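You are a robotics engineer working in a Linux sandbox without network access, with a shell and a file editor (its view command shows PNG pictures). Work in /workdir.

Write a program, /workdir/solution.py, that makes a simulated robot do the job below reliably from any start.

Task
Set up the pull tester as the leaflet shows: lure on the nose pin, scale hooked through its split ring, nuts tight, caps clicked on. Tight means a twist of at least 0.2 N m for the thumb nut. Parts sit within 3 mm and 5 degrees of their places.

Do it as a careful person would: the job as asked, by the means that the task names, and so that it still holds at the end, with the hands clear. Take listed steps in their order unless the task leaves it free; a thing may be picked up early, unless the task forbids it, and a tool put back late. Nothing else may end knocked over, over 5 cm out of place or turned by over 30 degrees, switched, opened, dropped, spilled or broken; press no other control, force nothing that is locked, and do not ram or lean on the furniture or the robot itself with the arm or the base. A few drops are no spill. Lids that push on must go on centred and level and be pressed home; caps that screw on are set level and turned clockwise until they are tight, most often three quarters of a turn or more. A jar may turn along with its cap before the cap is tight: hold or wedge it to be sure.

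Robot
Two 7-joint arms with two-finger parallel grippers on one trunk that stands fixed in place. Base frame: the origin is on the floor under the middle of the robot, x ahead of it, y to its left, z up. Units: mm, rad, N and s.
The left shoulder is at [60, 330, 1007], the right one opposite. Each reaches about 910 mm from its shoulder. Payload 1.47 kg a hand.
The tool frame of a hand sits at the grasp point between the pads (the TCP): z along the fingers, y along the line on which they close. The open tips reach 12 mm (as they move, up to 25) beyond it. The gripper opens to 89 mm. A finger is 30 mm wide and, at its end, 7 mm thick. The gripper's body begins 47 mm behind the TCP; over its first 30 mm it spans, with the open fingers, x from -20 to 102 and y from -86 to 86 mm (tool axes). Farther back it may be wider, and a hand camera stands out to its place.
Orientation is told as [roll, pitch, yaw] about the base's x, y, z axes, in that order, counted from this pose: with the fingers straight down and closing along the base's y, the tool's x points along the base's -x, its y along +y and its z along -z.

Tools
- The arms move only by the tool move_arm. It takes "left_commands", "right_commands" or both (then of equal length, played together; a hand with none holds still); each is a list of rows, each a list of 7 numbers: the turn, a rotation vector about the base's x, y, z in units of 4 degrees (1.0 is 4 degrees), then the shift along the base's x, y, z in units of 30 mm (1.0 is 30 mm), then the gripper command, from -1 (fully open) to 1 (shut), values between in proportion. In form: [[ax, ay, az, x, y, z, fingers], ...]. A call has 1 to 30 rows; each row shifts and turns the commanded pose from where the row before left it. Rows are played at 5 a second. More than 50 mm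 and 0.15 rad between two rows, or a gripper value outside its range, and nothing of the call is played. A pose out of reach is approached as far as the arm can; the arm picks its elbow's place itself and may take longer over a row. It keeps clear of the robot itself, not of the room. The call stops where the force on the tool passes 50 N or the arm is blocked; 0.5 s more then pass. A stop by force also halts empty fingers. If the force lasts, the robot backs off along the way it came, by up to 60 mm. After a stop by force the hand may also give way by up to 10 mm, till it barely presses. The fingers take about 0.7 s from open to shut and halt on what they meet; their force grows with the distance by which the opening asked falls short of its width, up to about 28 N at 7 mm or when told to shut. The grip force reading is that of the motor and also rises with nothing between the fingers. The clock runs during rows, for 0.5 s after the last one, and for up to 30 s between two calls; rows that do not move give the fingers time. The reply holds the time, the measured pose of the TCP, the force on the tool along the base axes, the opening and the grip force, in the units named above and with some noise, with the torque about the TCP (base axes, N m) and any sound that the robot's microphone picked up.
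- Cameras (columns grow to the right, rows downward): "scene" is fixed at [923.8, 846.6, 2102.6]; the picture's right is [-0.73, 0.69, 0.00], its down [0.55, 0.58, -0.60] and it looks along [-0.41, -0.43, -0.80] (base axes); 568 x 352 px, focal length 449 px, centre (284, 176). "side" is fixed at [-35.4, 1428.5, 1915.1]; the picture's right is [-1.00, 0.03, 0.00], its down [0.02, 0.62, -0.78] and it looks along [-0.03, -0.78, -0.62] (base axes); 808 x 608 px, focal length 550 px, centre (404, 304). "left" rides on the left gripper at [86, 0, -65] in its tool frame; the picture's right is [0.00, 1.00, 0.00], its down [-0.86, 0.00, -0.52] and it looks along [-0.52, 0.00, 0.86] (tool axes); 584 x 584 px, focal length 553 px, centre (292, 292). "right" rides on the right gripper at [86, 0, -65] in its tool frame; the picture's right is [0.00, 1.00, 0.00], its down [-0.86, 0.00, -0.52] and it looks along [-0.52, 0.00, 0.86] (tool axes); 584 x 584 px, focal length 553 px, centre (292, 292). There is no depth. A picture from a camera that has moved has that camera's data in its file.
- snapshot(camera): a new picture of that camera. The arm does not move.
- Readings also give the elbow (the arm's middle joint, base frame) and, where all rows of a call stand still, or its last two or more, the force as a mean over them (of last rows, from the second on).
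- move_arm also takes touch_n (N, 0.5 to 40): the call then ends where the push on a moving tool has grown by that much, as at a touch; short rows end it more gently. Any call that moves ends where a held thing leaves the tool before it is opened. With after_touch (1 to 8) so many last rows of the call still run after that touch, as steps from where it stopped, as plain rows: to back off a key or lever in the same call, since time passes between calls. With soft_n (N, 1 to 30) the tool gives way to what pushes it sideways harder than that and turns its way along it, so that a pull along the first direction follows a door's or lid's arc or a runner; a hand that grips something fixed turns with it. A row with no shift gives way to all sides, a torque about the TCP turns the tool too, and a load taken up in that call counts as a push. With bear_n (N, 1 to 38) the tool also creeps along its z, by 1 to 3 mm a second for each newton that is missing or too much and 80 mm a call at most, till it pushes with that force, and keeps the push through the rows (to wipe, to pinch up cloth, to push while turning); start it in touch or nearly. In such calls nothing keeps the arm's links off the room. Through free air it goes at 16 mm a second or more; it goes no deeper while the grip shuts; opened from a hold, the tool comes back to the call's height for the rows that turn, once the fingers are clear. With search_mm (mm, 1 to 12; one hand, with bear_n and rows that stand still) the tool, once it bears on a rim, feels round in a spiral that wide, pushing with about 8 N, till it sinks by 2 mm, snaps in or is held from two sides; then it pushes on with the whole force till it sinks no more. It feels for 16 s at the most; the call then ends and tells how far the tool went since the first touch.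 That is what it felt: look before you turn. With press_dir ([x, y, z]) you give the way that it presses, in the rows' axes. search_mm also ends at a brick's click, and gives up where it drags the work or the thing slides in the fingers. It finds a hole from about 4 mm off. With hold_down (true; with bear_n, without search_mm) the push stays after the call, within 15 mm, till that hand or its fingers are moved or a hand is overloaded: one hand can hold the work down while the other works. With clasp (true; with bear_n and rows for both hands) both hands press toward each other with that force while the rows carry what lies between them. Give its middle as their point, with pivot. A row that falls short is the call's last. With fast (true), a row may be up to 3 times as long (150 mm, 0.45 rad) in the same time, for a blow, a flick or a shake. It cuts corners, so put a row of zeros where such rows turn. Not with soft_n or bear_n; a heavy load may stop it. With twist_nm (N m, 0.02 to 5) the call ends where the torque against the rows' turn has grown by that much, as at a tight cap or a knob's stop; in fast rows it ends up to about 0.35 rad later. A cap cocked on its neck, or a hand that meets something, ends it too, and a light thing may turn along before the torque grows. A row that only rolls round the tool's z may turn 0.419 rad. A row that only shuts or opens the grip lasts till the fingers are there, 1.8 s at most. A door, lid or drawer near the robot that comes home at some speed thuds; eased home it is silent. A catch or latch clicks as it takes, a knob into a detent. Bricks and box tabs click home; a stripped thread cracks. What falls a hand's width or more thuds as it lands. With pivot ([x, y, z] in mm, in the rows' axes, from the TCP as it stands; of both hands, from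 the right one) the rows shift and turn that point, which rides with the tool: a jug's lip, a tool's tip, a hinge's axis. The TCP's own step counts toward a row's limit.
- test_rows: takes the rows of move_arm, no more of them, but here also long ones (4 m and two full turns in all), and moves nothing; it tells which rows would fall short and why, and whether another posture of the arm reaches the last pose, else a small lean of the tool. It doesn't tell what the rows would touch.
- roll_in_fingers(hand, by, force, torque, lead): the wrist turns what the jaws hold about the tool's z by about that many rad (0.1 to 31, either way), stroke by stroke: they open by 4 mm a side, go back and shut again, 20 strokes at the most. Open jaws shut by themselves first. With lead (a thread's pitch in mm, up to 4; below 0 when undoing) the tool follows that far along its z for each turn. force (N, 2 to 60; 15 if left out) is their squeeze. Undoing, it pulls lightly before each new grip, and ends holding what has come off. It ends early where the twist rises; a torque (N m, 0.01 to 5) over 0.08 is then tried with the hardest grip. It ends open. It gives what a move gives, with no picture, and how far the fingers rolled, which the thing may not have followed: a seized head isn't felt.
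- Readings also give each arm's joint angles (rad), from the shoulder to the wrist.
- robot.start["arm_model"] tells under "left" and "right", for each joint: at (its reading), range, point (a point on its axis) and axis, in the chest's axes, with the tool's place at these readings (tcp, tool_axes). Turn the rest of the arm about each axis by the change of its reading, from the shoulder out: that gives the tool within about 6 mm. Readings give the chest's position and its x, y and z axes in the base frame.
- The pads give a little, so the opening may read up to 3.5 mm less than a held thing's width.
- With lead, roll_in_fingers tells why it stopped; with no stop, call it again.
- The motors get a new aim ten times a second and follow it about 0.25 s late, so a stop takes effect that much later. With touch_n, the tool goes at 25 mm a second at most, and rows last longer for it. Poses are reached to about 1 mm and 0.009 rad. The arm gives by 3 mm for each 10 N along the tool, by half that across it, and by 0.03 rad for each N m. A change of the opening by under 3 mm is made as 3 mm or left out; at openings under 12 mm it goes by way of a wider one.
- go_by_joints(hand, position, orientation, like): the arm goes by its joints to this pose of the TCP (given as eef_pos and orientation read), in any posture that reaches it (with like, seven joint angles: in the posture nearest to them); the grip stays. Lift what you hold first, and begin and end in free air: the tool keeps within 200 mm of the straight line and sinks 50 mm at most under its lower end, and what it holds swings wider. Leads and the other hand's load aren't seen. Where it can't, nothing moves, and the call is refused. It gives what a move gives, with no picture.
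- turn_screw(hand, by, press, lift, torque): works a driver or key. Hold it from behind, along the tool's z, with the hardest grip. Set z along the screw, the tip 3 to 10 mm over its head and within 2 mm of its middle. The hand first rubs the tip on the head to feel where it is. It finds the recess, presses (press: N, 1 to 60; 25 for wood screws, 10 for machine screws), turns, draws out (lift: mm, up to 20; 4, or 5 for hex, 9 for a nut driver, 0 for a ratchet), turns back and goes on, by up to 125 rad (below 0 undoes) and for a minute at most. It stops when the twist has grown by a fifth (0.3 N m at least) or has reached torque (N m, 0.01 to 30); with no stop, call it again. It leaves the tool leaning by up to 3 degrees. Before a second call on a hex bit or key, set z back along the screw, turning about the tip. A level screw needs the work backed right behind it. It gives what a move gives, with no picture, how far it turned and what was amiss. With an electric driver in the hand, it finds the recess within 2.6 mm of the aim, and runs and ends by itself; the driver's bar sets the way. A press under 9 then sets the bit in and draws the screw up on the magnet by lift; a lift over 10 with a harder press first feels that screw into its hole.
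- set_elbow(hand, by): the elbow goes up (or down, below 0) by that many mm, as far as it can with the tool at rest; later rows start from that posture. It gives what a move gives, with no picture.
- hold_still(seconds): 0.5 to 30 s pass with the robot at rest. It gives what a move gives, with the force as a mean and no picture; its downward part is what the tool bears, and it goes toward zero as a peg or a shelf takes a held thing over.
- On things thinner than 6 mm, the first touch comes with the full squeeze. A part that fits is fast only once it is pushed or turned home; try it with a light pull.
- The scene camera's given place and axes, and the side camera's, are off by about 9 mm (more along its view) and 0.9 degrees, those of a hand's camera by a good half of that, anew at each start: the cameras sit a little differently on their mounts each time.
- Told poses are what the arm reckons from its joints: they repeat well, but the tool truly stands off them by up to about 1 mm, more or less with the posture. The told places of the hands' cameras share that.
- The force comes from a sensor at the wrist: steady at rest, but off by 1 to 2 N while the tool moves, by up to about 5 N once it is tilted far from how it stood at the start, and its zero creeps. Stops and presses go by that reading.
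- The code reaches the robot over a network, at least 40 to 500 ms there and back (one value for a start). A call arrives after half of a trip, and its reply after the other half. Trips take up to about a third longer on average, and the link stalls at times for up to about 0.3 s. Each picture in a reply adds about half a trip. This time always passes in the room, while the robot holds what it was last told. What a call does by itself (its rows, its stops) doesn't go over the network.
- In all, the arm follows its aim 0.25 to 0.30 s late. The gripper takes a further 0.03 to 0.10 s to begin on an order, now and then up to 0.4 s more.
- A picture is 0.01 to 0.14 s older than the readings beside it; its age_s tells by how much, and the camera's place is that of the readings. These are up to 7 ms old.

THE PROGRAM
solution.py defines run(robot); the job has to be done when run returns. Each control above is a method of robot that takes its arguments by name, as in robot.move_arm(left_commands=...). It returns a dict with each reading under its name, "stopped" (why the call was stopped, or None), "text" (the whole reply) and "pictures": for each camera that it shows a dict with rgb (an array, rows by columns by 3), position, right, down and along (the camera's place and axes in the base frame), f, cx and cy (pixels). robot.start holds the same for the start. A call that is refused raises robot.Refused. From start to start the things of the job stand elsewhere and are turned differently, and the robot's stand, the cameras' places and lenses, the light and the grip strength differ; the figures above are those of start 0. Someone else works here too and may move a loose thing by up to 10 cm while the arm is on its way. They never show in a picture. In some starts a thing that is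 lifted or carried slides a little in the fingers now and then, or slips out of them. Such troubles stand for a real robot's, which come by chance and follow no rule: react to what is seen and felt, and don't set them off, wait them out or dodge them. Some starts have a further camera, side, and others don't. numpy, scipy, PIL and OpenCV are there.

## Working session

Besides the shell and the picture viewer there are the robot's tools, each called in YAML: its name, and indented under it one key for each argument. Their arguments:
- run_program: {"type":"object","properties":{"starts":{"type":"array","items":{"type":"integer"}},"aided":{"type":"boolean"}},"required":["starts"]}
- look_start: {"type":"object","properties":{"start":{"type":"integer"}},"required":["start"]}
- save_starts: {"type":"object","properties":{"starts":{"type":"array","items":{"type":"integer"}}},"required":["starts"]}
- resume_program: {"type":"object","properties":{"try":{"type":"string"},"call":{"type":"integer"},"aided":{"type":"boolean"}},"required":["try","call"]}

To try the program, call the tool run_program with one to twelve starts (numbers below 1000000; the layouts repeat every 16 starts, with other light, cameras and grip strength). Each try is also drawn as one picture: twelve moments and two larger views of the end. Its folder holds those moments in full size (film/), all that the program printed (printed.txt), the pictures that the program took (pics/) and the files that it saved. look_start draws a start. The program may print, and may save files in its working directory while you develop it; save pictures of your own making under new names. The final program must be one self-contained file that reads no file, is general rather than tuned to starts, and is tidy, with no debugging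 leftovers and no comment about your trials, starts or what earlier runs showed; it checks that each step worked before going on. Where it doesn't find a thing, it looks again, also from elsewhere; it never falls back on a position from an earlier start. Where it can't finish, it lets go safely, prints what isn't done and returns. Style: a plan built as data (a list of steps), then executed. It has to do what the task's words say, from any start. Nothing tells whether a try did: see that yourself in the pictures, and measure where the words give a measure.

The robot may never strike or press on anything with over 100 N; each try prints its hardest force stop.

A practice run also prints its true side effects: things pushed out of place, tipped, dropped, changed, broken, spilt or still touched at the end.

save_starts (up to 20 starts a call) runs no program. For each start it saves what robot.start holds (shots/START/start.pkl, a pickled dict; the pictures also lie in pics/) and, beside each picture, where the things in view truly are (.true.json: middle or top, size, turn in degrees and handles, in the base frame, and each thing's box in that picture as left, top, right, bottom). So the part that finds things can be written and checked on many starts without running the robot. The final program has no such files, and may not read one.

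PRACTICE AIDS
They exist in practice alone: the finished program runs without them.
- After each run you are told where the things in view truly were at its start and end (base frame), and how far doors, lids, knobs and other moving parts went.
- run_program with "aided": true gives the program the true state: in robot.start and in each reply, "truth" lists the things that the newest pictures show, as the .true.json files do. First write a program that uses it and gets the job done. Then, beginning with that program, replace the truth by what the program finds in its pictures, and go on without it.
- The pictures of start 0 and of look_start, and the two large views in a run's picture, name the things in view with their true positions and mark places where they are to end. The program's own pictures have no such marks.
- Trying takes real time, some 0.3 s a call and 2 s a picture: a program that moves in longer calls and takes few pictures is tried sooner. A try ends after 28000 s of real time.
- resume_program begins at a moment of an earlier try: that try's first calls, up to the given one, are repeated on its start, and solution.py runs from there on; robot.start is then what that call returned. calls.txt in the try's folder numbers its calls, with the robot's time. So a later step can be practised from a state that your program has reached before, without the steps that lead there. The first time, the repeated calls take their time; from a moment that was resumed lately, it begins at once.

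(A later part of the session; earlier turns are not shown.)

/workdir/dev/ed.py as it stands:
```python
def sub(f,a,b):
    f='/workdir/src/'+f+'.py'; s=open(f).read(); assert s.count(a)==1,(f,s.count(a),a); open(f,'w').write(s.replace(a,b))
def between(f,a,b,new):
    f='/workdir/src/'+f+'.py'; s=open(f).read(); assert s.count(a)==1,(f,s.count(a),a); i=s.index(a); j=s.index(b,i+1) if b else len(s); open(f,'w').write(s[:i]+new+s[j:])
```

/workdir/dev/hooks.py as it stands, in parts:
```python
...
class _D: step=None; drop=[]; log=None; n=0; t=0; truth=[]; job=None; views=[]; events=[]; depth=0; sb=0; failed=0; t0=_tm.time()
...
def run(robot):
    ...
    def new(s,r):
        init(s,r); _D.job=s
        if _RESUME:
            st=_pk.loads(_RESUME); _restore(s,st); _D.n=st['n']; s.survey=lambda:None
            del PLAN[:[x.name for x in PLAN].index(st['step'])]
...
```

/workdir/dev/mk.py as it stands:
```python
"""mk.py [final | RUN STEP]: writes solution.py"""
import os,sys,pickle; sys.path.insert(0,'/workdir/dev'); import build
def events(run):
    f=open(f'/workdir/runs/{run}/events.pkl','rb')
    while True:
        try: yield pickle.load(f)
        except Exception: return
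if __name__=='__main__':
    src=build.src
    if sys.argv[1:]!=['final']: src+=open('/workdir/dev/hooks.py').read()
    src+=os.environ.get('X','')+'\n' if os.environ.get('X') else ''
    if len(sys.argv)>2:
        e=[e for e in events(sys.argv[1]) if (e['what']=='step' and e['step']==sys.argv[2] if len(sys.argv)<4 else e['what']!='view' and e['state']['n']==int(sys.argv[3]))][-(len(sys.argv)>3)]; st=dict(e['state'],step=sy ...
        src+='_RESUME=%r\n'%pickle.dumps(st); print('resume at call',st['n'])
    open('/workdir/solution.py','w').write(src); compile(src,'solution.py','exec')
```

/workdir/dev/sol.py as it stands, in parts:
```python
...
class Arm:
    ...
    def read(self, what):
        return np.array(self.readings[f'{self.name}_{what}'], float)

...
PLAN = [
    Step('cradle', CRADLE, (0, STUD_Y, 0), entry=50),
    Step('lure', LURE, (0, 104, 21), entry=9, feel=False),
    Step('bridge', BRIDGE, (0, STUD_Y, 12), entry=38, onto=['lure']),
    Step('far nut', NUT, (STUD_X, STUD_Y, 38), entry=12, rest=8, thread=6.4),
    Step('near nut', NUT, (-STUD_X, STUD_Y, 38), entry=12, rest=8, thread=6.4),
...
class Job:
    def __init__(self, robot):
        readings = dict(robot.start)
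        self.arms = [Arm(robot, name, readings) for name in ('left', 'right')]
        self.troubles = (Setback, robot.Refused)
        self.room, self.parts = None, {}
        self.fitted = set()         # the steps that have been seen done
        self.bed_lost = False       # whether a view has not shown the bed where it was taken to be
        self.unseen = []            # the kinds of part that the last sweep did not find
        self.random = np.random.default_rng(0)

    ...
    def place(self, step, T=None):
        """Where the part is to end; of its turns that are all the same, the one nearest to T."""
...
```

```bash
cd /workdir; cat src/a_geom.py src/b2_hand.py
```

```text
import collections
import functools
import itertools
import math
import operator

import cv2
import numpy as np
from scipy.spatial import ConvexHull
from scipy.spatial.transform import Rotation

# ---------------------------------------------------------------------------
# Poses: 4 x 4 matrices, mm and rad
# ---------------------------------------------------------------------------

EX, EY, EZ = np.eye(3)
PI = math.pi


def dot(a, b):
    return np.einsum('...i,...i', a, b)


def norm(v):
    return np.sqrt(dot(v, v))


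def unit(v):
    return v / np.maximum(norm(v), 1e-12)[..., None]


def rot(vector):
    vector = np.array(vector, float)
    return Rotation.from_rotvec(vector.reshape(-1, 3)).as_matrix().reshape(vector.shape + (3,))


def rotvec(R):
    return Rotation.from_matrix(R).as_rotvec()


def pose(p=(0, 0, 0), R=np.eye(3)):
    p, R = np.asarray(p, float), np.asarray(R, float)
    T = np.zeros(np.broadcast_shapes(p.shape[:-1], R.shape[:-2]) + (4, 4))
    T[..., :3, :3], T[..., :3, 3], T[..., 3, 3] = R, p, 1
    return T


def inv(T):
    Rt = np.swapaxes(T[..., :3, :3], -1, -2)
    return pose(-(Rt @ T[..., :3, 3:])[..., 0], Rt)


def apply(T, points):
    points = np.asarray(points, float)
    if points.ndim == 1:
        return T[..., :3, :3] @ points + T[..., :3, 3]
    return points @ np.swapaxes(T[..., :3, :3], -1, -2) + T[..., None, :3, 3]


def shifted(T, d):
    return pose(d) @ T


def turned(T, vector, about):
    """T turned by a rotation vector about a point, both in the base frame."""
    R = rot(vector)
    return pose(about - (R @ np.asarray(about, float)[..., None])[..., 0], R) @ T


def stepped(T, step):
    """T moved by six numbers in its own axes: a shift, then a rotation vector."""
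    step = np.asarray(step, float)
    return T @ pose(step[..., :3], rot(step[..., 3:]))


def offset(A, B):
    """The six numbers with which stepped() takes A to B."""
    D = inv(A) @ B
    return np.concatenate([D[..., :3, 3], rotvec(D[..., :3, :3])], -1)


def swing(a, b):
    """The shortest rotation vector that takes direction a to direction b."""
    axis = np.cross(a, b)
    if norm(axis) < 1e-9:
        axis = np.cross(a, EX if abs(a[0]) < 0.9 else EY)
    return unit(axis) * math.acos(np.clip(unit(a) @ unit(b), -1, 1))


def thinned(points, cell):
    """One of the points for each cube of that size."""
    return points[np.unique(np.floor(points / cell), axis=0, return_index=True)[1]]


def wrap(angle):
    return (angle + PI) % (2 * PI) - PI


# ---------------------------------------------------------------------------
# Shapes: convex solids, with the edges and the surface that a camera sees
# ---------------------------------------------------------------------------

class Shape:
    """A rigid body, built up by box(), lathe(), wire() and hole()."""

    def __init__(self, step=2.0):
        self.step = step
        self.solids = []      # corners, planes
        self.creases = []     # point, tangent, both faces' normals, weight
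        self.rounds = []      # centre, two half axes, axis, taper, weight
        self.patches = []     # (point, normal, area), colour
        self.holes = []

    def spread(self, length, least=1, step=None):
        n = max(least, int(length / (step or self.step) + 0.61))
        return (np.arange(n) + 0.5) / n

    def solid(self, corners):
        planes = ConvexHull(corners).equations
        planes = planes[np.unique(planes.round(3) + 0.0, axis=0, return_index=True)[1]]
        self.solids.append((np.array(corners, float), planes))

    def box(self, xs, ys, zs, colour, weight=1.0, bevel=0.0):
        low, high = np.sort(np.array([xs, ys, zs], float), axis=1).T
        size, mid, axes = high - low, (high + low) / 2, np.eye(3)
        self.solid(list(itertools.product(*zip(low, high))))
        for i in range(3):
            j, k = (i + 1) % 3, (i + 2) % 3
            for a, b in itertools.product((-1, 1), repeat=2):
                line = mid + axes[j] * a * (size[j] / 2 - bevel) + axes[k] * b * (size[k] / 2 - bevel)
                for t in self.spread(size[i] - 2 - 2 * bevel) - 0.5:
                    p = line + axes[i] * t * (size[i] - 2 - 2 * bevel)
                    if bevel:
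                        self.rounds.append([*p, *axes[j] * bevel, *axes[k] * bevel, *axes[i], 0, weight])
                    else:
                        self.creases.append([*p, *axes[i], *axes[j] * a, *axes[k] * b, weight])
            us, vs = (self.spread(size[m], 1, 2 * self.step) - 0.5 for m in (j, k))
            for a, u, v in itertools.product((-1, 1), us, vs):
                p = mid + size * (axes[i] * a / 2 + axes[j] * u + axes[k] * v)
                self.patches.append(([*p, *axes[i] * a, size[j] * size[k] / len(us) / len(vs)], colour))
        return self

    def lathe(self, centre, profile, colour, axes=np.eye(3), weight=1.0, rims=(0, -1)):
        """A convex body of revolution; profile lists (height, radius) upward along axes[2]."""
        profile, centre = np.array(profile, float), np.array(centre, float)
        u, v, w = np.array(axes, float)
        sides = np.arange(12) * PI / 6
        self.solid([centre + w * h + r * (u * math.cos(a) + v * math.sin(a))
                    for h, r in profile for a in sides])
        closed = np.vstack([[profile[0, 0], 0], profile, [profile[-1, 0], 0]])
        slopes = np.diff(closed, axis=0)

        def normal(i, a):
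            return unit(slopes[i, 0] * (u / (u @ u) * math.cos(a) + v / (v @ v) * math.sin(a))
                        - slopes[i, 1] * w)

        for i, (dh, dr) in enumerate(slopes):
            length = math.hypot(dh, dr)
            if dh > 0:
                for h, r in closed[i] + self.spread(length)[:, None] * slopes[i]:
                    self.rounds.append([*centre + w * h, *u * r, *v * r, *w, dr / dh / r, weight])
            ts = self.spread(length, 1, 1.5 * self.step)
            for h, r in closed[i] + ts[:, None] * slopes[i]:
                turns = 2 * PI * self.spread(2 * PI * r, 4, 2 * self.step)
                for a in turns:
                    p = centre + w * h + r * (u * math.cos(a) + v * math.sin(a))
                    area = length / len(ts) * PI * r * (norm(u) + norm(v)) / len(turns)
                    self.patches.append(([*p, *normal(i, a), area], colour))
        for i in np.array(rims, int) % len(profile):
            h, r = profile[i]
            for a in 2 * PI * self.spread(2 * PI * r, 10):
                p = centre + w * h + r * (u * math.cos(a) + v * math.sin(a))
                self.creases.append([*p, *unit(v * math.cos(a) - u * math.sin(a)),
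                                     *normal(i, a), *normal(i + 1, a), weight])
        return self

    def tent(self, depth, width, height, colour):
        """A folded sheet standing along y; only the foot of its -x face is drawn in detail."""
        self.solid([(x, y, z) for y in (-width, width) for x, z in ((-depth, 0), (0, height), (depth, 0))])
        up = unit([depth, 0, height])
        out, foot, slope = np.cross(up, EY), -depth * EX, math.hypot(depth, height)
        for y in (2 * self.spread(2 * width) - 1) * width:
            self.creases.append([*foot + y * EY + 2 * up, *EY, *out, *out, 1])
        for s in self.spread(slope) * slope:
            self.creases += [[*foot + y * EY + s * up, *up, *out, *out, 1] for y in (-width, width)]
            for y in (2 * self.spread(2 * width) - 1) * width:
                self.patches.append(([*foot + y * EY + s * up, *out, self.step ** 2], colour))
        return self

    def paint(self, where, colour):
        self.patches = [(patch, colour if where(patch) else old) for patch, old in self.patches]

    def stress(self, where, weight):
        self.creases = [[*crease[:-1], weight] if where(crease) else crease for crease in self.creases]

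    def wire(self, points, radius, weight=1.0):
        points = np.array(points, float)
            R = rot(swing(EZ, b - a)).T
            for t in self.spread(norm(b - a)):
                self.rounds.append([*a + t * (b - a), *R[0] * radius, *R[1] * radius, *R[2], 0, weight])
        return self

    def ring(self, centre, radius, thickness, weight=1.0):
        turns = np.linspace(0, 2 * PI, 25)
        return self.wire([np.add(centre, radius * np.array([math.cos(a), math.sin(a), 0]))
                          for a in turns], thickness / 2, weight)

    def hole(self, centre, radius, up=1, weight=1.5):
        self.holes.append((np.array(centre, float), radius))
        for a in 2 * PI * self.spread(2 * PI * radius, 14):
            out = np.array([math.cos(a), math.sin(a), 0])
            self.creases.append([*centre + radius * out, *np.cross(EZ, out), *EZ * up, *EZ * up, weight])
        return self

    def depth(self, points):
        """Each point's distance from each solid, below zero inside it."""
        return np.maximum.reduceat(points @ self.planes[:, :3].T + self.planes[:, 3], self.firsts, axis=-1)

    def done(self):
        """Drops what lies buried between the solids, and packs the rest into arrays."""
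        self.planes = np.vstack([planes for _, planes in self.solids])
        self.firsts = np.cumsum([0] + [len(planes) for _, planes in self.solids[:-1]])

        def buried(points):
            return self.depth(points).min(-1) < 0

        creases = np.array(self.creases).reshape(-1, 13)
        p, one, two = creases[:, :3], creases[:, 6:9] * 0.1, creases[:, 9:12] * 0.1
        a, b, outside = buried(p + one - two), buried(p - one + two), buried(p + one + two)
        creases[outside, 12] *= 0.1
        self.creases = creases[(norm(one - two) == 0) | ~((a & b) | ((a | b) & ~outside))]
        self.rounds = np.array(self.rounds).reshape(-1, 14)
        self.to_round = np.linalg.inv(self.rounds[:, 3:12].reshape(-1, 3, 3))
        patches = np.array([patch for patch, _ in self.patches])
        colours = np.array([colour for _, colour in self.patches], object)
        for centre, radius in self.holes:
            colours[norm(patches[:, :3] - centre) < radius * 0.8] = 'any'
        free = ~buried(patches[:, :3] + 0.6 * patches[:, 3:6])
        self.patches, self.colours = patches[free], colours[free]
        self.points = np.vstack([corners for corners, _ in self.solids] + [self.rounds[:, :3]])
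        self.hull = self.points[ConvexHull(self.points).vertices]
        self.radius = norm(self.hull).max()
        self.cloud = np.vstack([self.points, self.creases[:, :3], self.patches[:, :3]])
        self.skin = np.vstack([thinned(self.hull, 5), thinned(self.cloud, 14)])
        return self

    def hides(self, eye, points):
        """Which points the shape hides from the eye, all in its own frame."""
        height = points @ self.planes[:, :3].T + self.planes[:, 3] + 0.15
        rate = unit(eye - points) @ self.planes[:, :3].T
        cross = -height / np.where(np.abs(rate) < 1e-9, 1e-9, rate)
        enter = np.maximum.reduceat(np.where(rate < -1e-9, cross, 0.5), self.firsts, axis=1)
        leave = np.minimum.reduceat(np.where(rate < -1e-9, 1e9, cross), self.firsts, axis=1)
        return ((leave > np.maximum(enter, 0.5)) & (enter < norm(eye - points)[:, None])).any(1)

    def edges(self, eye):
        """Points, tangents and weights of the edges that may show; eye in the shape's frame."""
        c, r = self.creases, self.rounds
        rays = unit(eye - c[:, :3])
        facing = np.stack([(c[:, 6:9] * rays).sum(1), (c[:, 9:12] * rays).sum(1)])
        flat = dot(c[:, 6:9], c[:, 9:12]) > 0.99
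        shown = np.clip((facing.max(0) - 0.08) / np.where(flat, 0.35, 0.04), 0, 1)
        points, tangents, weights = [c[:, :3]], [c[:, 3:6]], [c[:, 12] * shown]
        local = np.einsum('ni,nij->nj', eye - r[:, :3], self.to_round)
        cosine = (1 + r[:, 12] * local[:, 2]) / np.hypot(local[:, 0], local[:, 1])
        for side in (-1, 1):
            a = np.arctan2(local[:, 1], local[:, 0]) + side * np.arccos(np.clip(cosine, -1, 1))
            out = r[:, 3:6] * np.cos(a)[:, None] + r[:, 6:9] * np.sin(a)[:, None]
            points.append(r[:, :3] + out)
            tangents.append(unit(r[:, 9:12] + r[:, 12:13] * out))
            weights.append(r[:, 13] * (np.abs(cosine) < 0.97))
        return np.vstack(points), np.vstack(tangents), np.concatenate(weights)


# ---------------------------------------------------------------------------
# The hand and the arm's geometry
# ---------------------------------------------------------------------------

WIDEST = 89.0


def fingertip(opening):
    """How far the fingers end beyond the TCP; they swing on links 55 mm long."""
    return np.sqrt(55 ** 2 - (opening / 2 - 9) ** 2) - 30


def finger_boxes(closed, opened):
    """The room that the +y finger takes between two openings, as x, y and z ranges in the tool's frame."""
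    near, far = closed / 2, opened / 2
    tip = max(fingertip(closed), fingertip(opened))
    return np.array([[(-15, 15), (near, far + 6.3), (tip - 47, tip)],
                     [(-9, 9), (near + 6, far + 12.3), (tip - 50, tip - 11.5)],
                     [(-14, 14), (near + 2, far + 18), (-55, tip - 43)],
                     [(-8, 8), (near + 15, far + 30), (-80, tip - 52)],
                     [(-8, 8), (near + 30, far + 51), (-90, tip - 62)]])


@functools.cache
def finger_shape(opening):
    s = Shape(20)
    for xs, ys, zs in finger_boxes(opening - 0.8, opening + 1.5)[:4]:
        for i in SIDES:
            s.box(xs * 1.05, ys * i, zs + 0.8, 'black')
    return s.done()


BODY_BOXES = np.array([[(-22, 32), (-53, 53), (-100, -47)], [(-37, 37), (-53, 53), (-165, -100)],
                       [(-56, -28), (-19, 19), (-124, -84)], [(72, 112), (-17, 17), (-105, -64)],
                       [(30, 80), (-6, 6), (-135, -90)], [(-55, 55), (-55, 55), (-300, -165)]])


def hand_boxes(closed, opened):
    """The four boxes of the fingers' ends, then those of the rest of the hand."""
    return np.array([box * [[1], [i], [1]] for box in finger_boxes(closed, opened) for i in SIDES] + list(BODY_BOXES))


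def box_points(boxes, step):
    s = Shape(step)
    for box in boxes:
        s.box(*box, 'black')
    return s.done().cloud


@functools.cache
def hand_points(closed, opened):
    """Points on the fingers' ends, and points on the rest of the hand."""
    boxes = hand_boxes(closed, opened)
    return box_points(boxes[:4], 4), np.vstack([box_points(boxes[4:-1], 13), box_points(boxes[-1:], 25)])


@functools.cache
def hand_outline(closed=WIDEST, opened=WIDEST):
    """The corners of the hand."""
    return np.array([corner for box in hand_boxes(closed, opened) for corner in itertools.product(*box)])
```

```bash
cd /workdir; cat src/c_vision.py; awk 'length>120{print FILENAME": "FNR}' src/*.py; python3 -m pyflakes dev/sol.py 2>&1 | head
```

```text
# ---------------------------------------------------------------------------
# Pictures, and fitting shapes to their edges
# ---------------------------------------------------------------------------

CAMERA = pose((86.3, 0, -65), np.stack([EY, -unit([0.8565, 0, 0.516]), unit([-0.516, 0, 0.8565])], 1))
TONES = np.uint8(255 * np.linspace(0, 1, 256) ** 0.65)
ROUGH = ((12, 4), (8, 2.5), (5, 1.5))       # passes of a fit: pixels searched, and pixels of scatter expected
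FINE = ((4, 1.2), (3, 0.8))


class Lens:
    """What the pictures have told of one hand: how its camera sits, how far the arm stands off its readings,
    and what colour the grey board has for it."""

    def __init__(self):
        self.mount, self.shift, self.grey = np.zeros(6), np.zeros(3), None
        self.matrix, self.vector = 0.002 * np.eye(6), np.zeros(6)

    def tool(self, picture, tcp):
        """The tool's pose for a picture. The camera's told place is steadier than the last reading of the TCP,
        but off it by two fixed amounts, one of which turns with the tool."""
        left, _, right = np.linalg.svd(np.stack([picture[key] for key in ('right', 'down', 'along')], 1))
        T = pose(picture['position'], left @ right) @ inv(CAMERA)
        rows = np.hstack([T[:3, :3], np.eye(3)])
        self.matrix += rows.T @ rows
        self.vector += rows.T @ (T[:3, 3] - tcp)
        return shifted(T, -rows @ np.linalg.solve(self.matrix, self.vector))


class View:
    """A hand camera's picture."""

    def __init__(self, picture, lens, tool, opening):
        self.told = tool @ CAMERA
        self.lens, self.own, self.hand = lens, np.zeros(6), finger_shape(round(float(opening)))
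        self.f, self.centre = picture['f'], np.array([picture['cx'], picture['cy']]) - 0.5
        rgb = np.ascontiguousarray(picture['rgb'], np.uint8)
        self.size = np.array(rgb.shape[1::-1])
        self.tones = cv2.GaussianBlur(TONES[rgb], (0, 0), 0.8)
        self.small = cv2.resize(rgb, None, fx=0.5, fy=0.5, interpolation=cv2.INTER_AREA)
        self.locate()

    def locate(self):
        self.T = stepped(stepped(shifted(self.told, self.lens.shift), self.lens.mount), self.own)
        self.eye, self.back = self.T[:3, 3], inv(self.T)
        self.tool = shifted(self.told, self.lens.shift) @ inv(CAMERA)

    def project(self, points):
        local = apply(self.back, points)
        return local[..., :2] / np.maximum(local[..., 2:], 20) * self.f + self.centre

    def inside(self, pixels, margin=0):
        return ((pixels > margin) & (pixels < self.size - 1 - margin)).all(-1)

    def hidden(self, points, things):
        hidden, rays = np.zeros(len(points), bool), unit(points - self.eye)
        for shape, T in [(self.hand, self.tool)] + [(thing.shape, thing.T) for thing in things]:
            toward = T[:3, 3] - self.eye
            near = np.flatnonzero((rays @ toward) ** 2 > toward @ toward - shape.radius ** 2)
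            if len(near):
                hidden[near] |= shape.hides(-toward @ T[:3, :3], (points[near] - T[:3, 3]) @ T[:3, :3])
        return hidden

    def cover(self, solids, T, grow):
        """Where these solids lie in the small picture."""
        mask = np.zeros(self.small.shape[:2], np.uint8)
        for corners, _ in solids:
            outline = np.clip(self.project(apply(T, corners)) / 2, -4000, 4000).astype(np.int32)
            cv2.fillConvexPoly(mask, cv2.convexHull(outline), 1)
        return cv2.dilate(mask, np.ones((2 * grow + 1,) * 2, np.uint8)) > 0

    def fingers(self, grow):
        return self.cover(self.hand.solids, self.tool, grow)


class Edges:
    """The steps in a picture's colour that lie near the edges of a thing."""

    def __init__(self, view, thing, others, reach, lying=True):
        points, tangents, weights = thing.shape.edges(apply(inv(thing.T), view.eye))
        placed = apply(thing.T, points)
        if lying:
            weights = weights * np.where(placed[:, 2] < apply(thing.T, thing.shape.hull)[:, 2].min() + 1.2, 0.15, 1)
        keep = np.flatnonzero((weights > 0) & view.inside(view.project(placed), reach + 3))
        keep = keep[~view.hidden(placed[keep], [thing] + [other for other in others if other is not thing])]
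        self.view, self.thing, self.points, self.weights = view, thing, points[keep], weights[keep]
        self.pixels = view.project(placed[keep])
        along = unit(view.project(apply(thing.T, points[keep] + 0.1 * tangents[keep])) - self.pixels)
        self.normals = along[:, ::-1] * [1, -1]
        self.places = self.strengths = np.zeros((0, 4))
        if len(keep):
            self.scan(along, reach)

    def scan(self, along, reach):
        steps = np.arange(-reach - 1, reach + 1.1, 0.5)
        lines = self.pixels[:, None] + self.normals[:, None] * steps[:, None]
        profile = sum(cv2.remap(self.view.tones, np.float32(lines + along[:, None] * aside), None,
                                cv2.INTER_CUBIC).astype(np.float32) for aside in (-1.5, 0, 1.5)) / 3
        slope = norm(profile[:, 3:] - profile[:, :-3]) / 1.5
        peaks = slope[:, 1:-1] * ((slope[:, 1:-1] > slope[:, :-2]) & (slope[:, 1:-1] >= slope[:, 2:]))
        rows, best = np.arange(len(lines))[:, None], np.argsort(-peaks, 1)[:, :4]
        before, top, after = (slope[rows, best + i] for i in range(3))
        between = np.clip((before - after) / np.minimum(before - 2 * top + after, -1e-6), -1, 1)
        self.places = steps[best + 2] + 0.25 + 0.25 * between
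        strengths = np.maximum(peaks[rows, best] - 1.5, 0)
        self.strengths = strengths / (strengths + 6)

    def misses(self, scatter):
        """For each point: by how many pixels the picture's edge lies off it, and how sure that edge is."""
        moved = self.view.project(apply(self.thing.T, self.points)) - self.pixels
        misses = self.places - (moved * self.normals).sum(1)[:, None]
        fits = self.strengths * np.exp(-0.5 * (misses / scatter) ** 2)
        total = fits.sum(1)
        return (fits * misses).sum(1) / (total + 1e-9), (fits * self.strengths).sum(1) / (total + 0.08)

    def slopes(self):
        """The points, and the pixels by which each moves across its edge for a mm along the base's axes."""
        placed, T = apply(self.thing.T, self.points), self.view.T
        local = apply(inv(T), placed)
        inward = -(self.normals * local[:, :2]).sum(1) / local[:, 2]
        return placed, np.column_stack([self.normals, inward]) * (self.view.f / local[:, 2:]) @ T[:3, :3].T


def fit(views, spreads, others, passes, axes=np.eye(3), lying=True, cameras=False):
    """Moves things till their edges lie on those of the pictures.

    spreads tells for each thing how far it may be off: mm along and rad about `axes`.
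    With `cameras`, the lenses and the place of each view are corrected too."""
    blocks = dict(spreads)
    moved = {thing: np.zeros(6) for thing in spreads}
    for view in views if cameras else ():
        blocks.update({view: [0.35] * 3 + [0.001] * 3, (view.lens, 'mount'): [7] * 3 + [0.015] * 3,
                       (view.lens, 'shift'): [0.8] * 3})
        moved.update({view: view.own, (view.lens, 'mount'): view.lens.mount, (view.lens, 'shift'): view.lens.shift})
    ends = np.cumsum([len(spread) for spread in blocks.values()])
    columns = {key: np.arange(end - len(blocks[key]), end) for key, end in zip(blocks, ends)}
    spread = np.concatenate(list(blocks.values())).astype(float)
    for reach, scatter in passes:
        found = [Edges(view, thing, others, reach, lying) for view in views for thing in spreads]
        for _ in range(3):
            matrix = np.eye(len(spread))
            vector = -np.concatenate([moved[key] for key in blocks]) / spread
            for edges in found:
                view, thing = edges.view, edges.thing
                misses, sure = edges.misses(scatter)
                points, slopes = edges.slopes()
                rows = {thing: np.hstack([slopes @ axes, np.cross(points - thing.middle, slopes) @ axes])}
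                if cameras:
                    R, arms = view.T[:3, :3], points - view.eye
                    rows[view] = rows[view.lens, 'mount'] = -np.hstack([slopes @ R, np.cross(arms, slopes) @ R])
                    rows[view.lens, 'shift'] = -slopes
                used = np.concatenate([columns[key] for key in rows])
                jacobian = np.hstack(list(rows.values())) * spread[used]
                weights = sure * edges.weights
                weights = weights / math.sqrt(1 + weights.sum() / 10) / max(0.6, scatter / 2) ** 2
                matrix[np.ix_(used, used)] += jacobian.T @ (jacobian * weights[:, None])
                vector[used] += jacobian.T @ (weights * misses)
            change = np.linalg.solve(matrix, vector) * spread
            for key in blocks:
                moved[key] += change[columns[key]]
            for thing in spreads:
                step = change[columns[thing]]
                thing.T = shifted(turned(thing.T, axes @ step[3:], thing.middle), axes @ step[:3])
            for view in views if cameras else ():
                view.locate()


def register(view, things, reach=24):
    """Turns a view till the edges of these things lie on those of its picture, however far off they were."""
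    found = [Edges(view, thing, things, 3) for thing in things]
    pixels, normals, weights = (np.concatenate([getattr(edges, name) for edges in found])
                                for name in ('pixels', 'normals', 'weights'))
    if (weights > 0.5).sum() < 100:
        return
    down, right = np.gradient(np.float32(cv2.resize(view.tones, view.small.shape[1::-1])), axis=(0, 1))
    ways, (u, v) = np.rint(np.arctan2(normals[:, 1], normals[:, 0]) * 8 / PI) % 8, (pixels / 2).astype(int).T
    score = 0
    for way in range(8):
        slope = norm(right * math.cos(way * PI / 8) + down * math.sin(way * PI / 8))
        strength, marks = slope / (slope + 8), np.zeros(slope.shape, np.float32)
        np.add.at(marks, (v, u), weights * (ways == way))
        strength = cv2.GaussianBlur(strength, (0, 0), 1.2) - cv2.GaussianBlur(strength, (0, 0), 5)
        score += cv2.matchTemplate(np.pad(strength, reach), marks, cv2.TM_CCORR)
    v, u = 2 * (np.array(np.unravel_index(score.argmax(), score.shape)) - reach) / view.f
    view.own[3:5] += (v, -u)
    view.locate()


def calibrate(views, things, passes, rounds):
    """Fits these level things and the cameras to each other, till the cameras stay as they are."""
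    for _ in range(rounds):
        before = np.array([view.lens.mount for view in views])
        for view in views:
            register(view, things)
        fit(views, dict.fromkeys(things, [6, 6, 3, 1e-4, 1e-4, 0.03]), things, passes, cameras=True)
        if np.abs(before - [view.lens.mount for view in views]).max() < 0.3:
            break


def support(views, thing, others):
    """How much of the thing's edges the pictures bear out, and how much of them should show."""
    found = [Edges(view, thing, others, 3, lying=False) for view in views]
    return (sum(edges.misses(0.7)[1] @ edges.weights for edges in found), sum(edges.weights.sum() for edges in found))
python3.13: No module named pyflakes
```

```bash
cd /workdir/dev; python3 - <<'EOF'
from ed import *
sub('a_geom','import collections\n','''"""Sets up the pull tester as its leaflet shows.

The hands' cameras chart the table and find each part by fitting its shape to their pictures. PLAN lists the steps.
For each, the robot looks at the part and does the next thing that it needs (carry it, seat it, screw it down or press
it home), and goes on only when a new look shows the part in its place.
"""
import collections
''')
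sub('g_job','''        self.troubles = (Setback, robot.Refused)
''','''        self.troubles = (Setback, robot.Refused, ValueError, cv2.error)     # the last two: a picture made no sense
''')
EOF
python3 - <<'EOF'
s=open('/workdir/dev/hooks.py').read()
s=s.replace("        init(s,r); _D.job=s\n","        init(s,r); _D.job=s; s.troubles=s.troubles[:2]\n")
open('/workdir/dev/hooks.py','w').write(s)
EOF
cd ..; awk 'length>120{print FILENAME": "FNR}' src/*.py; X="_MAXT=3200; _MAXREAL=7000; _MAXSB=8" python3 dev/mk.py; rm -rf data/src_021; cp -r src data/src_021; df -h /workdir | tail -1
```

```text
/dev/vda        252G  8.4G   73G  11% /
```

run_program:
  starts: [107,105,94,97,99,100,108,102]
  aided: true

```text
start 107: the program ran to its end; ended at 1334 s after 688 calls; force stops 0; side effects: none; picture: runs/021_start107/film.png
truly, at the start (base frame, mm): lure cradle middle [705.0, 325.0, 758.0], turned -90.0 degrees; striped pike lure middle [494.0, 28.0, 749.0], turned -97.0 degrees; clamp bridge middle [629.0, 453.0, 753.0], turned 158.0 degrees; pull lever middle [643.0, -294.0, 771.0], turned 16.0 degrees; brass spring scale middle [615.0, -49.0, 758.0], turned 87.0 degrees; grooved guard post middle [575.0, 40.0, 780.0], turned -90.0 degrees; grooved guard post middle [526.0, -179.0, 780.0], turned -130.0 degrees; amber guard middle [570.0, -105.0, 781.0], turned -90.0 degrees; thumb nut middle [559.0, 217.0, 757.0], turned -36.0 degrees; thumb nut middle [519.0, 383.0, 747.0], turned -167.0 degrees; pivot cap middle [559.0, -223.0, 758.0], turned 158.0 degrees; peg cap middle [574.0, -317.0, 758.0], turned -76.0 degrees; tester board middle [645.0, 20.0, 751.0], turned -90.0 degrees; pull tester bed middle [705.0, 43.0, 782.0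], turned -90.0 degrees
truly, at the end (base frame, mm): lure cradle middle [705.0, 150.0, 772.0], turned -90.0 degrees; striped pike lure middle [704.0, 147.0, 785.0], turned -90.0 degrees; clamp bridge middle [705.0, 151.0, 789.0], turned -90.0 degrees; pull lever middle [679.0, -87.0, 785.0], turned -90.0 degrees; brass spring scale middle [705.0, -2.0, 788.0], turned -90.0 degrees; grooved guard post middle [670.0, 102.0, 794.0], turned -90.0 degrees; grooved guard post middle [670.0, 28.0, 794.0], turned 90.0 degrees; amber guard middle [670.0, 65.0, 809.0], turned 90.0 degrees; thumb nut middle [737.0, 150.0, 809.0], turned -28.0 degrees; thumb nut middle [673.0, 150.0, 809.0], turned -28.0 degrees; pivot cap middle [736.0, -87.0, 785.0], turned -130.0 degrees; peg cap middle [705.0, -87.0, 804.0], turned -179.0 degrees
cradle: the cradle is no longer where it was
The pull tester is set up.

start 105: the program ran to its end; ended at 1427 s after 799 calls; force stops 0; side effects: none; picture: runs/021_start105/film.png
truly, at the start (base frame, mm): lure cradle middle [705.0, 325.0, 758.0], turned -90.0 degrees; striped pike lure middle [520.0, 144.0, 758.0], turned -7.0 degrees; clamp bridge middle [537.0, 392.0, 751.0], turned 99.0 degrees; pull lever middle [555.0, -209.0, 771.0], turned -94.0 degrees; brass spring scale middle [652.0, -376.0, 754.0], turned 15.0 degrees; grooved guard post middle [575.0, 40.0, 780.0], turned -90.0 degrees; grooved guard post middle [546.0, 5.0, 780.0], turned -91.0 degrees; amber guard middle [570.0, -105.0, 781.0], turned -90.0 degrees; thumb nut middle [619.0, 209.0, 757.0], turned 148.0 degrees; thumb nut middle [803.0, 270.0, 747.0], turned 150.0 degrees; peg cap middle [623.0, -135.0, 758.0], turned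 -47.0 degrees; tester board middle [645.0, 20.0, 751.0], turned -90.0 degrees; pull tester bed middle [705.0, 43.0, 782.0], turned -90.0 degrees
truly, at the end (base frame, mm): lure cradle middle [706.0, 150.0, 772.0], turned -90.0 degrees; striped pike lure middle [706.0, 148.0, 785.0], turned -90.0 degrees; clamp bridge middle [706.0, 151.0, 789.0], turned 90.0 degrees; pull lever middle [679.0, -87.0, 785.0], turned -89.0 degrees; brass spring scale middle [706.0, -3.0, 788.0], turned -91.0 degrees; grooved guard post middle [670.0, 103.0, 794.0], turned -90.0 degrees; grooved guard post middle [669.0, 28.0, 794.0], turned 90.0 degrees; amber guard middle [669.0, 65.0, 809.0], turned 90.0 degrees; thumb nut middle [737.0, 150.0, 809.0], turned 156.0 degrees; thumb nut middle [673.0, 150.0, 809.0], turned -129.0 degrees; pivot cap middle [736.0, -87.0, 785.0], turned 4.0 degrees; peg cap middle [706.0, -87.0, 804.0], turned -82.0 degrees
scale: the scale slipped out of the fingers
right post: the post slipped out of the fingers
The pull tester is set up.

start 94: the program ran to its end; ended at 1286 s after 752 calls; force stops 0; side effects: none; picture: runs/021_start94/film.png
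truly, at the start (base frame, mm): lure cradle middle [705.0, 325.0, 758.0], turned -90.0 degrees; striped pike lure middle [507.0, 324.0, 752.0], turned -57.0 degrees; clamp bridge middle [552.0, 181.0, 763.0], turned 68.0 degrees; pull lever middle [518.0, -288.0, 770.0], turned -61.0 degrees; brass spring scale middle [678.0, -330.0, 755.0], turned -58.0 degrees; grooved guard post middle [575.0, 40.0, 780.0], turned -90.0 degrees; grooved guard post middle [607.0, -32.0, 780.0], turned 126.0 degrees; amber guard middle [570.0, -105.0, 781.0], turned -90.0 degrees; thumb nut middle [570.0, 414.0, 747.0], turned -88.0 degrees; thumb nut middle [616.0, 91.0, 757.0], turned -149.0 degrees; pivot cap middle [477.0, -126.0, 749.0], turned -106.0 degrees; peg cap middle [795.0, -162.0, 748.0], turned -8.0 degrees
truly, at the end (base frame, mm): lure cradle middle [704.0, 150.0, 772.0], turned -90.0 degrees; striped pike lure middle [705.0, 147.0, 785.0], turned -89.0 degrees; clamp bridge middle [705.0, 151.0, 789.0], turned 90.0 degrees; pull lever middle [679.0, -86.0, 785.0], turned -90.0 degrees; brass spring scale middle [706.0, -3.0, 788.0], turned -90.0 degrees; grooved guard post middle [668.0, 102.0, 794.0], turned -90.0 degrees; grooved guard post middle [669.0, 28.0, 794.0], turned 91.0 degrees; amber guard middle [668.0, 65.0, 809.0], turned 91.0 degrees; thumb nut middle [672.0, 150.0, 809.0], turned -146.0 degrees; thumb nut middle [736.0, 150.0, 809.0], turned 151.0 degrees; pivot cap middle [735.0, -87.0, 785.0], turned 124.0 degrees; peg cap middle [705.0, -86.0, 804.0], turned 105.0 degrees
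pivot cap: the pivot cap is no longer where it was
guard: the guard slipped out of the fingers
The pull tester is set up.

start 97: the program ran to its end; ended at 1654 s after 950 calls; force stops 0; side effects: none; picture: runs/021_start97/film.png
truly, at the start (base frame, mm): lure cradle middle [755.0, 325.0, 758.0], turned -90.0 degrees; striped pike lure middle [551.0, 337.0, 753.0], turned 31.0 degrees; clamp bridge middle [667.0, 370.0, 760.0], turned 160.0 degrees; pull lever middle [652.0, -332.0, 771.0], turned 33.0 degrees; brass spring scale middle [655.0, -207.0, 758.0], turned -177.0 degrees; grooved guard post middle [625.0, 40.0, 780.0], turned -90.0 degrees; grooved guard post middle [536.0, -252.0, 770.0], turned -6.0 degrees; amber guard middle [620.0, -105.0, 781.0], turned -90.0 degrees; thumb nut middle [734.0, 404.0, 747.0], turned -158.0 degrees; thumb nut middle [546.0, 6.0, 747.0], turned 129.0 degrees; pivot cap middle [856.0, -270.0, 748.0], turned -10.0 degrees; peg cap middle [524.0, -147.0, 748.0], turned 60.0 degrees; tester board middle [695.0, 20.0, 751.0], turned -90.0 degrees; pull tester bed middle [755.0, 43.0, 782.0], turned -90.0 degrees
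truly, at the end (base frame, mm): lure cradle middle [755.0, 150.0, 772.0], turned -90.0 degrees; striped pike lure middle [755.0, 146.0, 785.0], turned -89.0 degrees; clamp bridge middle [755.0, 150.0, 789.0], turned 90.0 degrees; pull lever middle [729.0, -86.0, 785.0], turned -90.0 degrees; brass spring scale middle [756.0, -4.0, 788.0], turned -91.0 degrees; grooved guard post middle [720.0, 103.0, 794.0], turned -90.0 degrees; grooved guard post middle [720.0, 28.0, 794.0], turned 90.0 degrees; amber guard middle [720.0, 65.0, 809.0], turned -90.0 degrees; thumb nut middle [787.0, 150.0, 809.0], turned -160.0 degrees; thumb nut middle [723.0, 150.0, 809.0], turned 59.0 degrees; pivot cap middle [786.0, -87.0, 785.0], turned -18.0 degrees; peg cap middle [756.0, -86.0, 804.0], turned -46.0 degrees
pivot cap: the pivot cap is no longer where it was
The pull tester is set up.

start 99: the program ran to its end; ended at 2316 s after 1029 calls; force stops 0; side effects: none; picture: runs/021_start99/film.png
truly, at the start (base frame, mm): lure cradle middle [755.0, 275.0, 758.0], turned -90.0 degrees; striped pike lure middle [532.0, 73.0, 749.0], turned -99.0 degrees; clamp bridge middle [563.0, 203.0, 760.0], turned -87.0 degrees; pull lever middle [644.0, -273.0, 771.0], turned 130.0 degrees; brass spring scale middle [780.0, -285.0, 766.0], turned -90.0 degrees; grooved guard post middle [625.0, -10.0, 780.0], turned -90.0 degrees; grooved guard post middle [536.0, -218.0, 770.0], turned -26.0 degrees; amber guard middle [620.0, -155.0, 781.0], turned -90.0 degrees; thumb nut middle [677.0, 275.0, 757.0], turned 75.0 degrees; thumb nut middle [596.0, 36.0, 757.0], turned -124.0 degrees; pivot cap middle [536.0, -105.0, 748.0], turned -161.0 degrees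; peg cap middle [880.0, -298.0, 748.0], turned 151.0 degrees; tester board middle [695.0, -30.0, 751.0], turned -90.0 degrees
truly, at the end (base frame, mm): lure cradle middle [755.0, 100.0, 772.0], turned -90.0 degrees; striped pike lure middle [755.0, 96.0, 785.0], turned -89.0 degrees; clamp bridge middle [755.0, 100.0, 789.0], turned 90.0 degrees; pull lever middle [729.0, -137.0, 785.0], turned -90.0 degrees; brass spring scale middle [755.0, -53.0, 788.0], turned -90.0 degrees; grooved guard post middle [719.0, 52.0, 794.0], turned -90.0 degrees; grooved guard post middle [720.0, -22.0, 794.0], turned 90.0 degrees; amber guard middle [719.0, 15.0, 809.0], turned -89.0 degrees; thumb nut middle [724.0, 100.0, 809.0], turned 38.0 degrees; thumb nut middle [788.0, 100.0, 809.0], turned -78.0 degrees; pivot cap middle [536.0, -105.0, 748.0], turned -161.0 degrees; peg cap middle [756.0, -137.0, 804.0], turned -172.0 degrees
pivot cap: no grasp fits the pivot cap where it lies
pivot cap: no grasp fits the pivot cap where it lies
pivot cap: the pivot cap can be neither gripped nor pushed free
pivot cap: no grasp fits the pivot cap where it lies
pivot cap: no grasp fits the pivot cap where it lies
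pivot cap: the pivot cap can be neither gripped nor pushed free
pivot cap: no grasp fits the pivot cap where it lies
pivot cap: no grasp fits the pivot cap where it lies
left post: the left post does not go into its place
guard: the guard does not go into its place
guard: the guard does not go into its place
The pull tester is set up.

start 100: the program ran to its end; ended at 1182 s after 675 calls; force stops 0; side effects: none; picture: runs/021_start100/film.png
truly, at the start (base frame, mm): lure cradle middle [705.0, 375.0, 758.0], turned -90.0 degrees; striped pike lure middle [513.0, 381.0, 750.0], turned -87.0 degrees; clamp bridge middle [621.0, 485.0, 753.0], turned -71.0 degrees; pull lever middle [476.0, 95.0, 761.0], turned -163.0 degrees; brass spring scale middle [783.0, -256.0, 754.0], turned -81.0 degrees; grooved guard post middle [575.0, 90.0, 780.0], turned -90.0 degrees; grooved guard post middle [486.0, 200.0, 770.0], turned 39.0 degrees; amber guard middle [570.0, -55.0, 781.0], turned -90.0 degrees; thumb nut middle [759.0, 311.0, 757.0], turned -161.0 degrees; thumb nut middle [607.0, 401.0, 757.0], turned -12.0 degrees; pivot cap middle [614.0, -93.0, 758.0], turned -37.0 degrees; peg cap middle [500.0, -43.0, 748.0], turned 24.0 degrees; tester board middle [645.0, 70.0, 751.0], turned -90.0 degrees; pull tester bed middle [705.0, 93.0, 782.0], turned -90.0 degrees
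truly, at the end (base frame, mm): lure cradle middle [705.0, 200.0, 772.0], turned -90.0 degrees; striped pike lure middle [708.0, 197.0, 785.0], turned -89.0 degrees; clamp bridge middle [705.0, 200.0, 789.0], turned -90.0 degrees; pull lever middle [680.0, -36.0, 785.0], turned -90.0 degrees; brass spring scale middle [707.0, 47.0, 788.0], turned -90.0 degrees; grooved guard post middle [670.0, 153.0, 794.0], turned -90.0 degrees; grooved guard post middle [670.0, 78.0, 794.0], turned 90.0 degrees; amber guard middle [670.0, 116.0, 809.0], turned 90.0 degrees; thumb nut middle [738.0, 200.0, 809.0], turned 154.0 degrees; thumb nut middle [674.0, 200.0, 809.0], turned 24.0 degrees; pivot cap middle [736.0, -37.0, 785.0], turned 128.0 degrees; peg cap middle [706.0, -36.0, 804.0], turned 126.0 degrees
The pull tester is set up.

start 108: the program ran to its end; ended at 1656 s after 791 calls; force stops 0; side effects: none; picture: runs/021_start108/film.png
truly, at the start (base frame, mm): lure cradle middle [755.0, 425.0, 758.0], turned -90.0 degrees; striped pike lure middle [594.0, 281.0, 759.0], turned 58.0 degrees; clamp bridge middle [649.0, 468.0, 760.0], turned 164.0 degrees; pull lever middle [698.0, -124.0, 771.0], turned -25.0 degrees; brass spring scale middle [821.0, -218.0, 761.0], turned 124.0 degrees; grooved guard post middle [625.0, 140.0, 780.0], turned -90.0 degrees; grooved guard post middle [555.0, -264.0, 748.0], turned 37.0 degrees; amber guard middle [620.0, -5.0, 781.0], turned -90.0 degrees; thumb nut middle [560.0, 116.0, 747.0], turned -47.0 degrees; thumb nut middle [558.0, 445.0, 747.0], turned 137.0 degrees; pivot cap middle [666.0, 162.0, 758.0], turned -84.0 degrees; peg cap middle [531.0, 20.0, 748.0], turned 45.0 degrees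; tester board middle [695.0, 120.0, 751.0], turned -90.0 degrees; pull tester bed middle [755.0, 143.0, 782.0], turned -90.0 degrees
truly, at the end (base frame, mm): lure cradle middle [754.0, 251.0, 772.0], turned -90.0 degrees; striped pike lure middle [755.0, 248.0, 785.0], turned -89.0 degrees; clamp bridge middle [755.0, 251.0, 789.0], turned 90.0 degrees; pull lever middle [729.0, 12.0, 785.0], turned -89.0 degrees; brass spring scale middle [755.0, 98.0, 788.0], turned -91.0 degrees; grooved guard post middle [718.0, 203.0, 794.0], turned -90.0 degrees; grooved guard post middle [719.0, 128.0, 794.0], turned 90.0 degrees; amber guard middle [719.0, 166.0, 809.0], turned 91.0 degrees; thumb nut middle [787.0, 251.0, 809.0], turned 142.0 degrees; thumb nut middle [723.0, 250.0, 809.0], turned 92.0 degrees; pivot cap middle [785.0, 14.0, 785.0], turned 47.0 degrees; peg cap middle [755.0, 13.0, 804.0], turned -129.0 degrees
The pull tester is set up.

start 102: the program ran to its end; ended at 1904 s after 864 calls; force stops 0; side effects: none; picture: runs/021_start102/film.png
truly, at the start (base frame, mm): lure cradle middle [705.0, 225.0, 758.0], turned -90.0 degrees; striped pike lure middle [540.0, 39.0, 759.0], turned 6.0 degrees; clamp bridge middle [592.0, 157.0, 763.0], turned -61.0 degrees; pull lever middle [493.0, -318.0, 766.0], turned 159.0 degrees; brass spring scale middle [767.0, -386.0, 761.0], turned -48.0 degrees; grooved guard post middle [575.0, -60.0, 780.0], turned -90.0 degrees; grooved guard post middle [499.0, -83.0, 770.0], turned 17.0 degrees; amber guard middle [570.0, -205.0, 781.0], turned -90.0 degrees; thumb nut middle [527.0, 95.0, 757.0], turned -174.0 degrees; thumb nut middle [493.0, -15.0, 747.0], turned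 -57.0 degrees; pivot cap middle [624.0, -246.0, 758.0], turned -129.0 degrees; peg cap middle [657.0, -454.0, 748.0], turned -171.0 degrees; tester board middle [645.0, -80.0, 751.0], turned -90.0 degrees; pull tester bed middle [705.0, -57.0, 782.0], turned -90.0 degrees
truly, at the end (base frame, mm): lure cradle middle [705.0, 51.0, 772.0], turned -90.0 degrees; striped pike lure middle [705.0, 48.0, 785.0], turned -90.0 degrees; clamp bridge middle [705.0, 51.0, 789.0], turned -90.0 degrees; pull lever middle [680.0, -185.0, 785.0], turned -91.0 degrees; brass spring scale middle [706.0, -103.0, 788.0], turned -90.0 degrees; grooved guard post middle [669.0, 3.0, 794.0], turned -90.0 degrees; grooved guard post middle [669.0, -71.0, 794.0], turned 90.0 degrees; amber guard middle [669.0, -34.0, 809.0], turned 90.0 degrees; thumb nut middle [737.0, 51.0, 809.0], turned -137.0 degrees; thumb nut middle [673.0, 51.0, 809.0], turned 34.0 degrees; pivot cap middle [736.0, -186.0, 785.0], turned -139.0 degrees; peg cap middle [706.0, -186.0, 804.0], turned -149.0 degrees
scale: no grasp takes the scale to its place
scale: no grasp takes the scale to its place
scale: no grasp takes the scale to its place
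scale: no grasp takes the scale to its place
scale: no grasp takes the scale to its place
scale: the scale can be neither gripped nor pushed free
scale: no grasp takes the scale to its place
scale: no grasp takes the scale to its place
scale: no grasp takes the scale to its place
The pull tester is set up.
```

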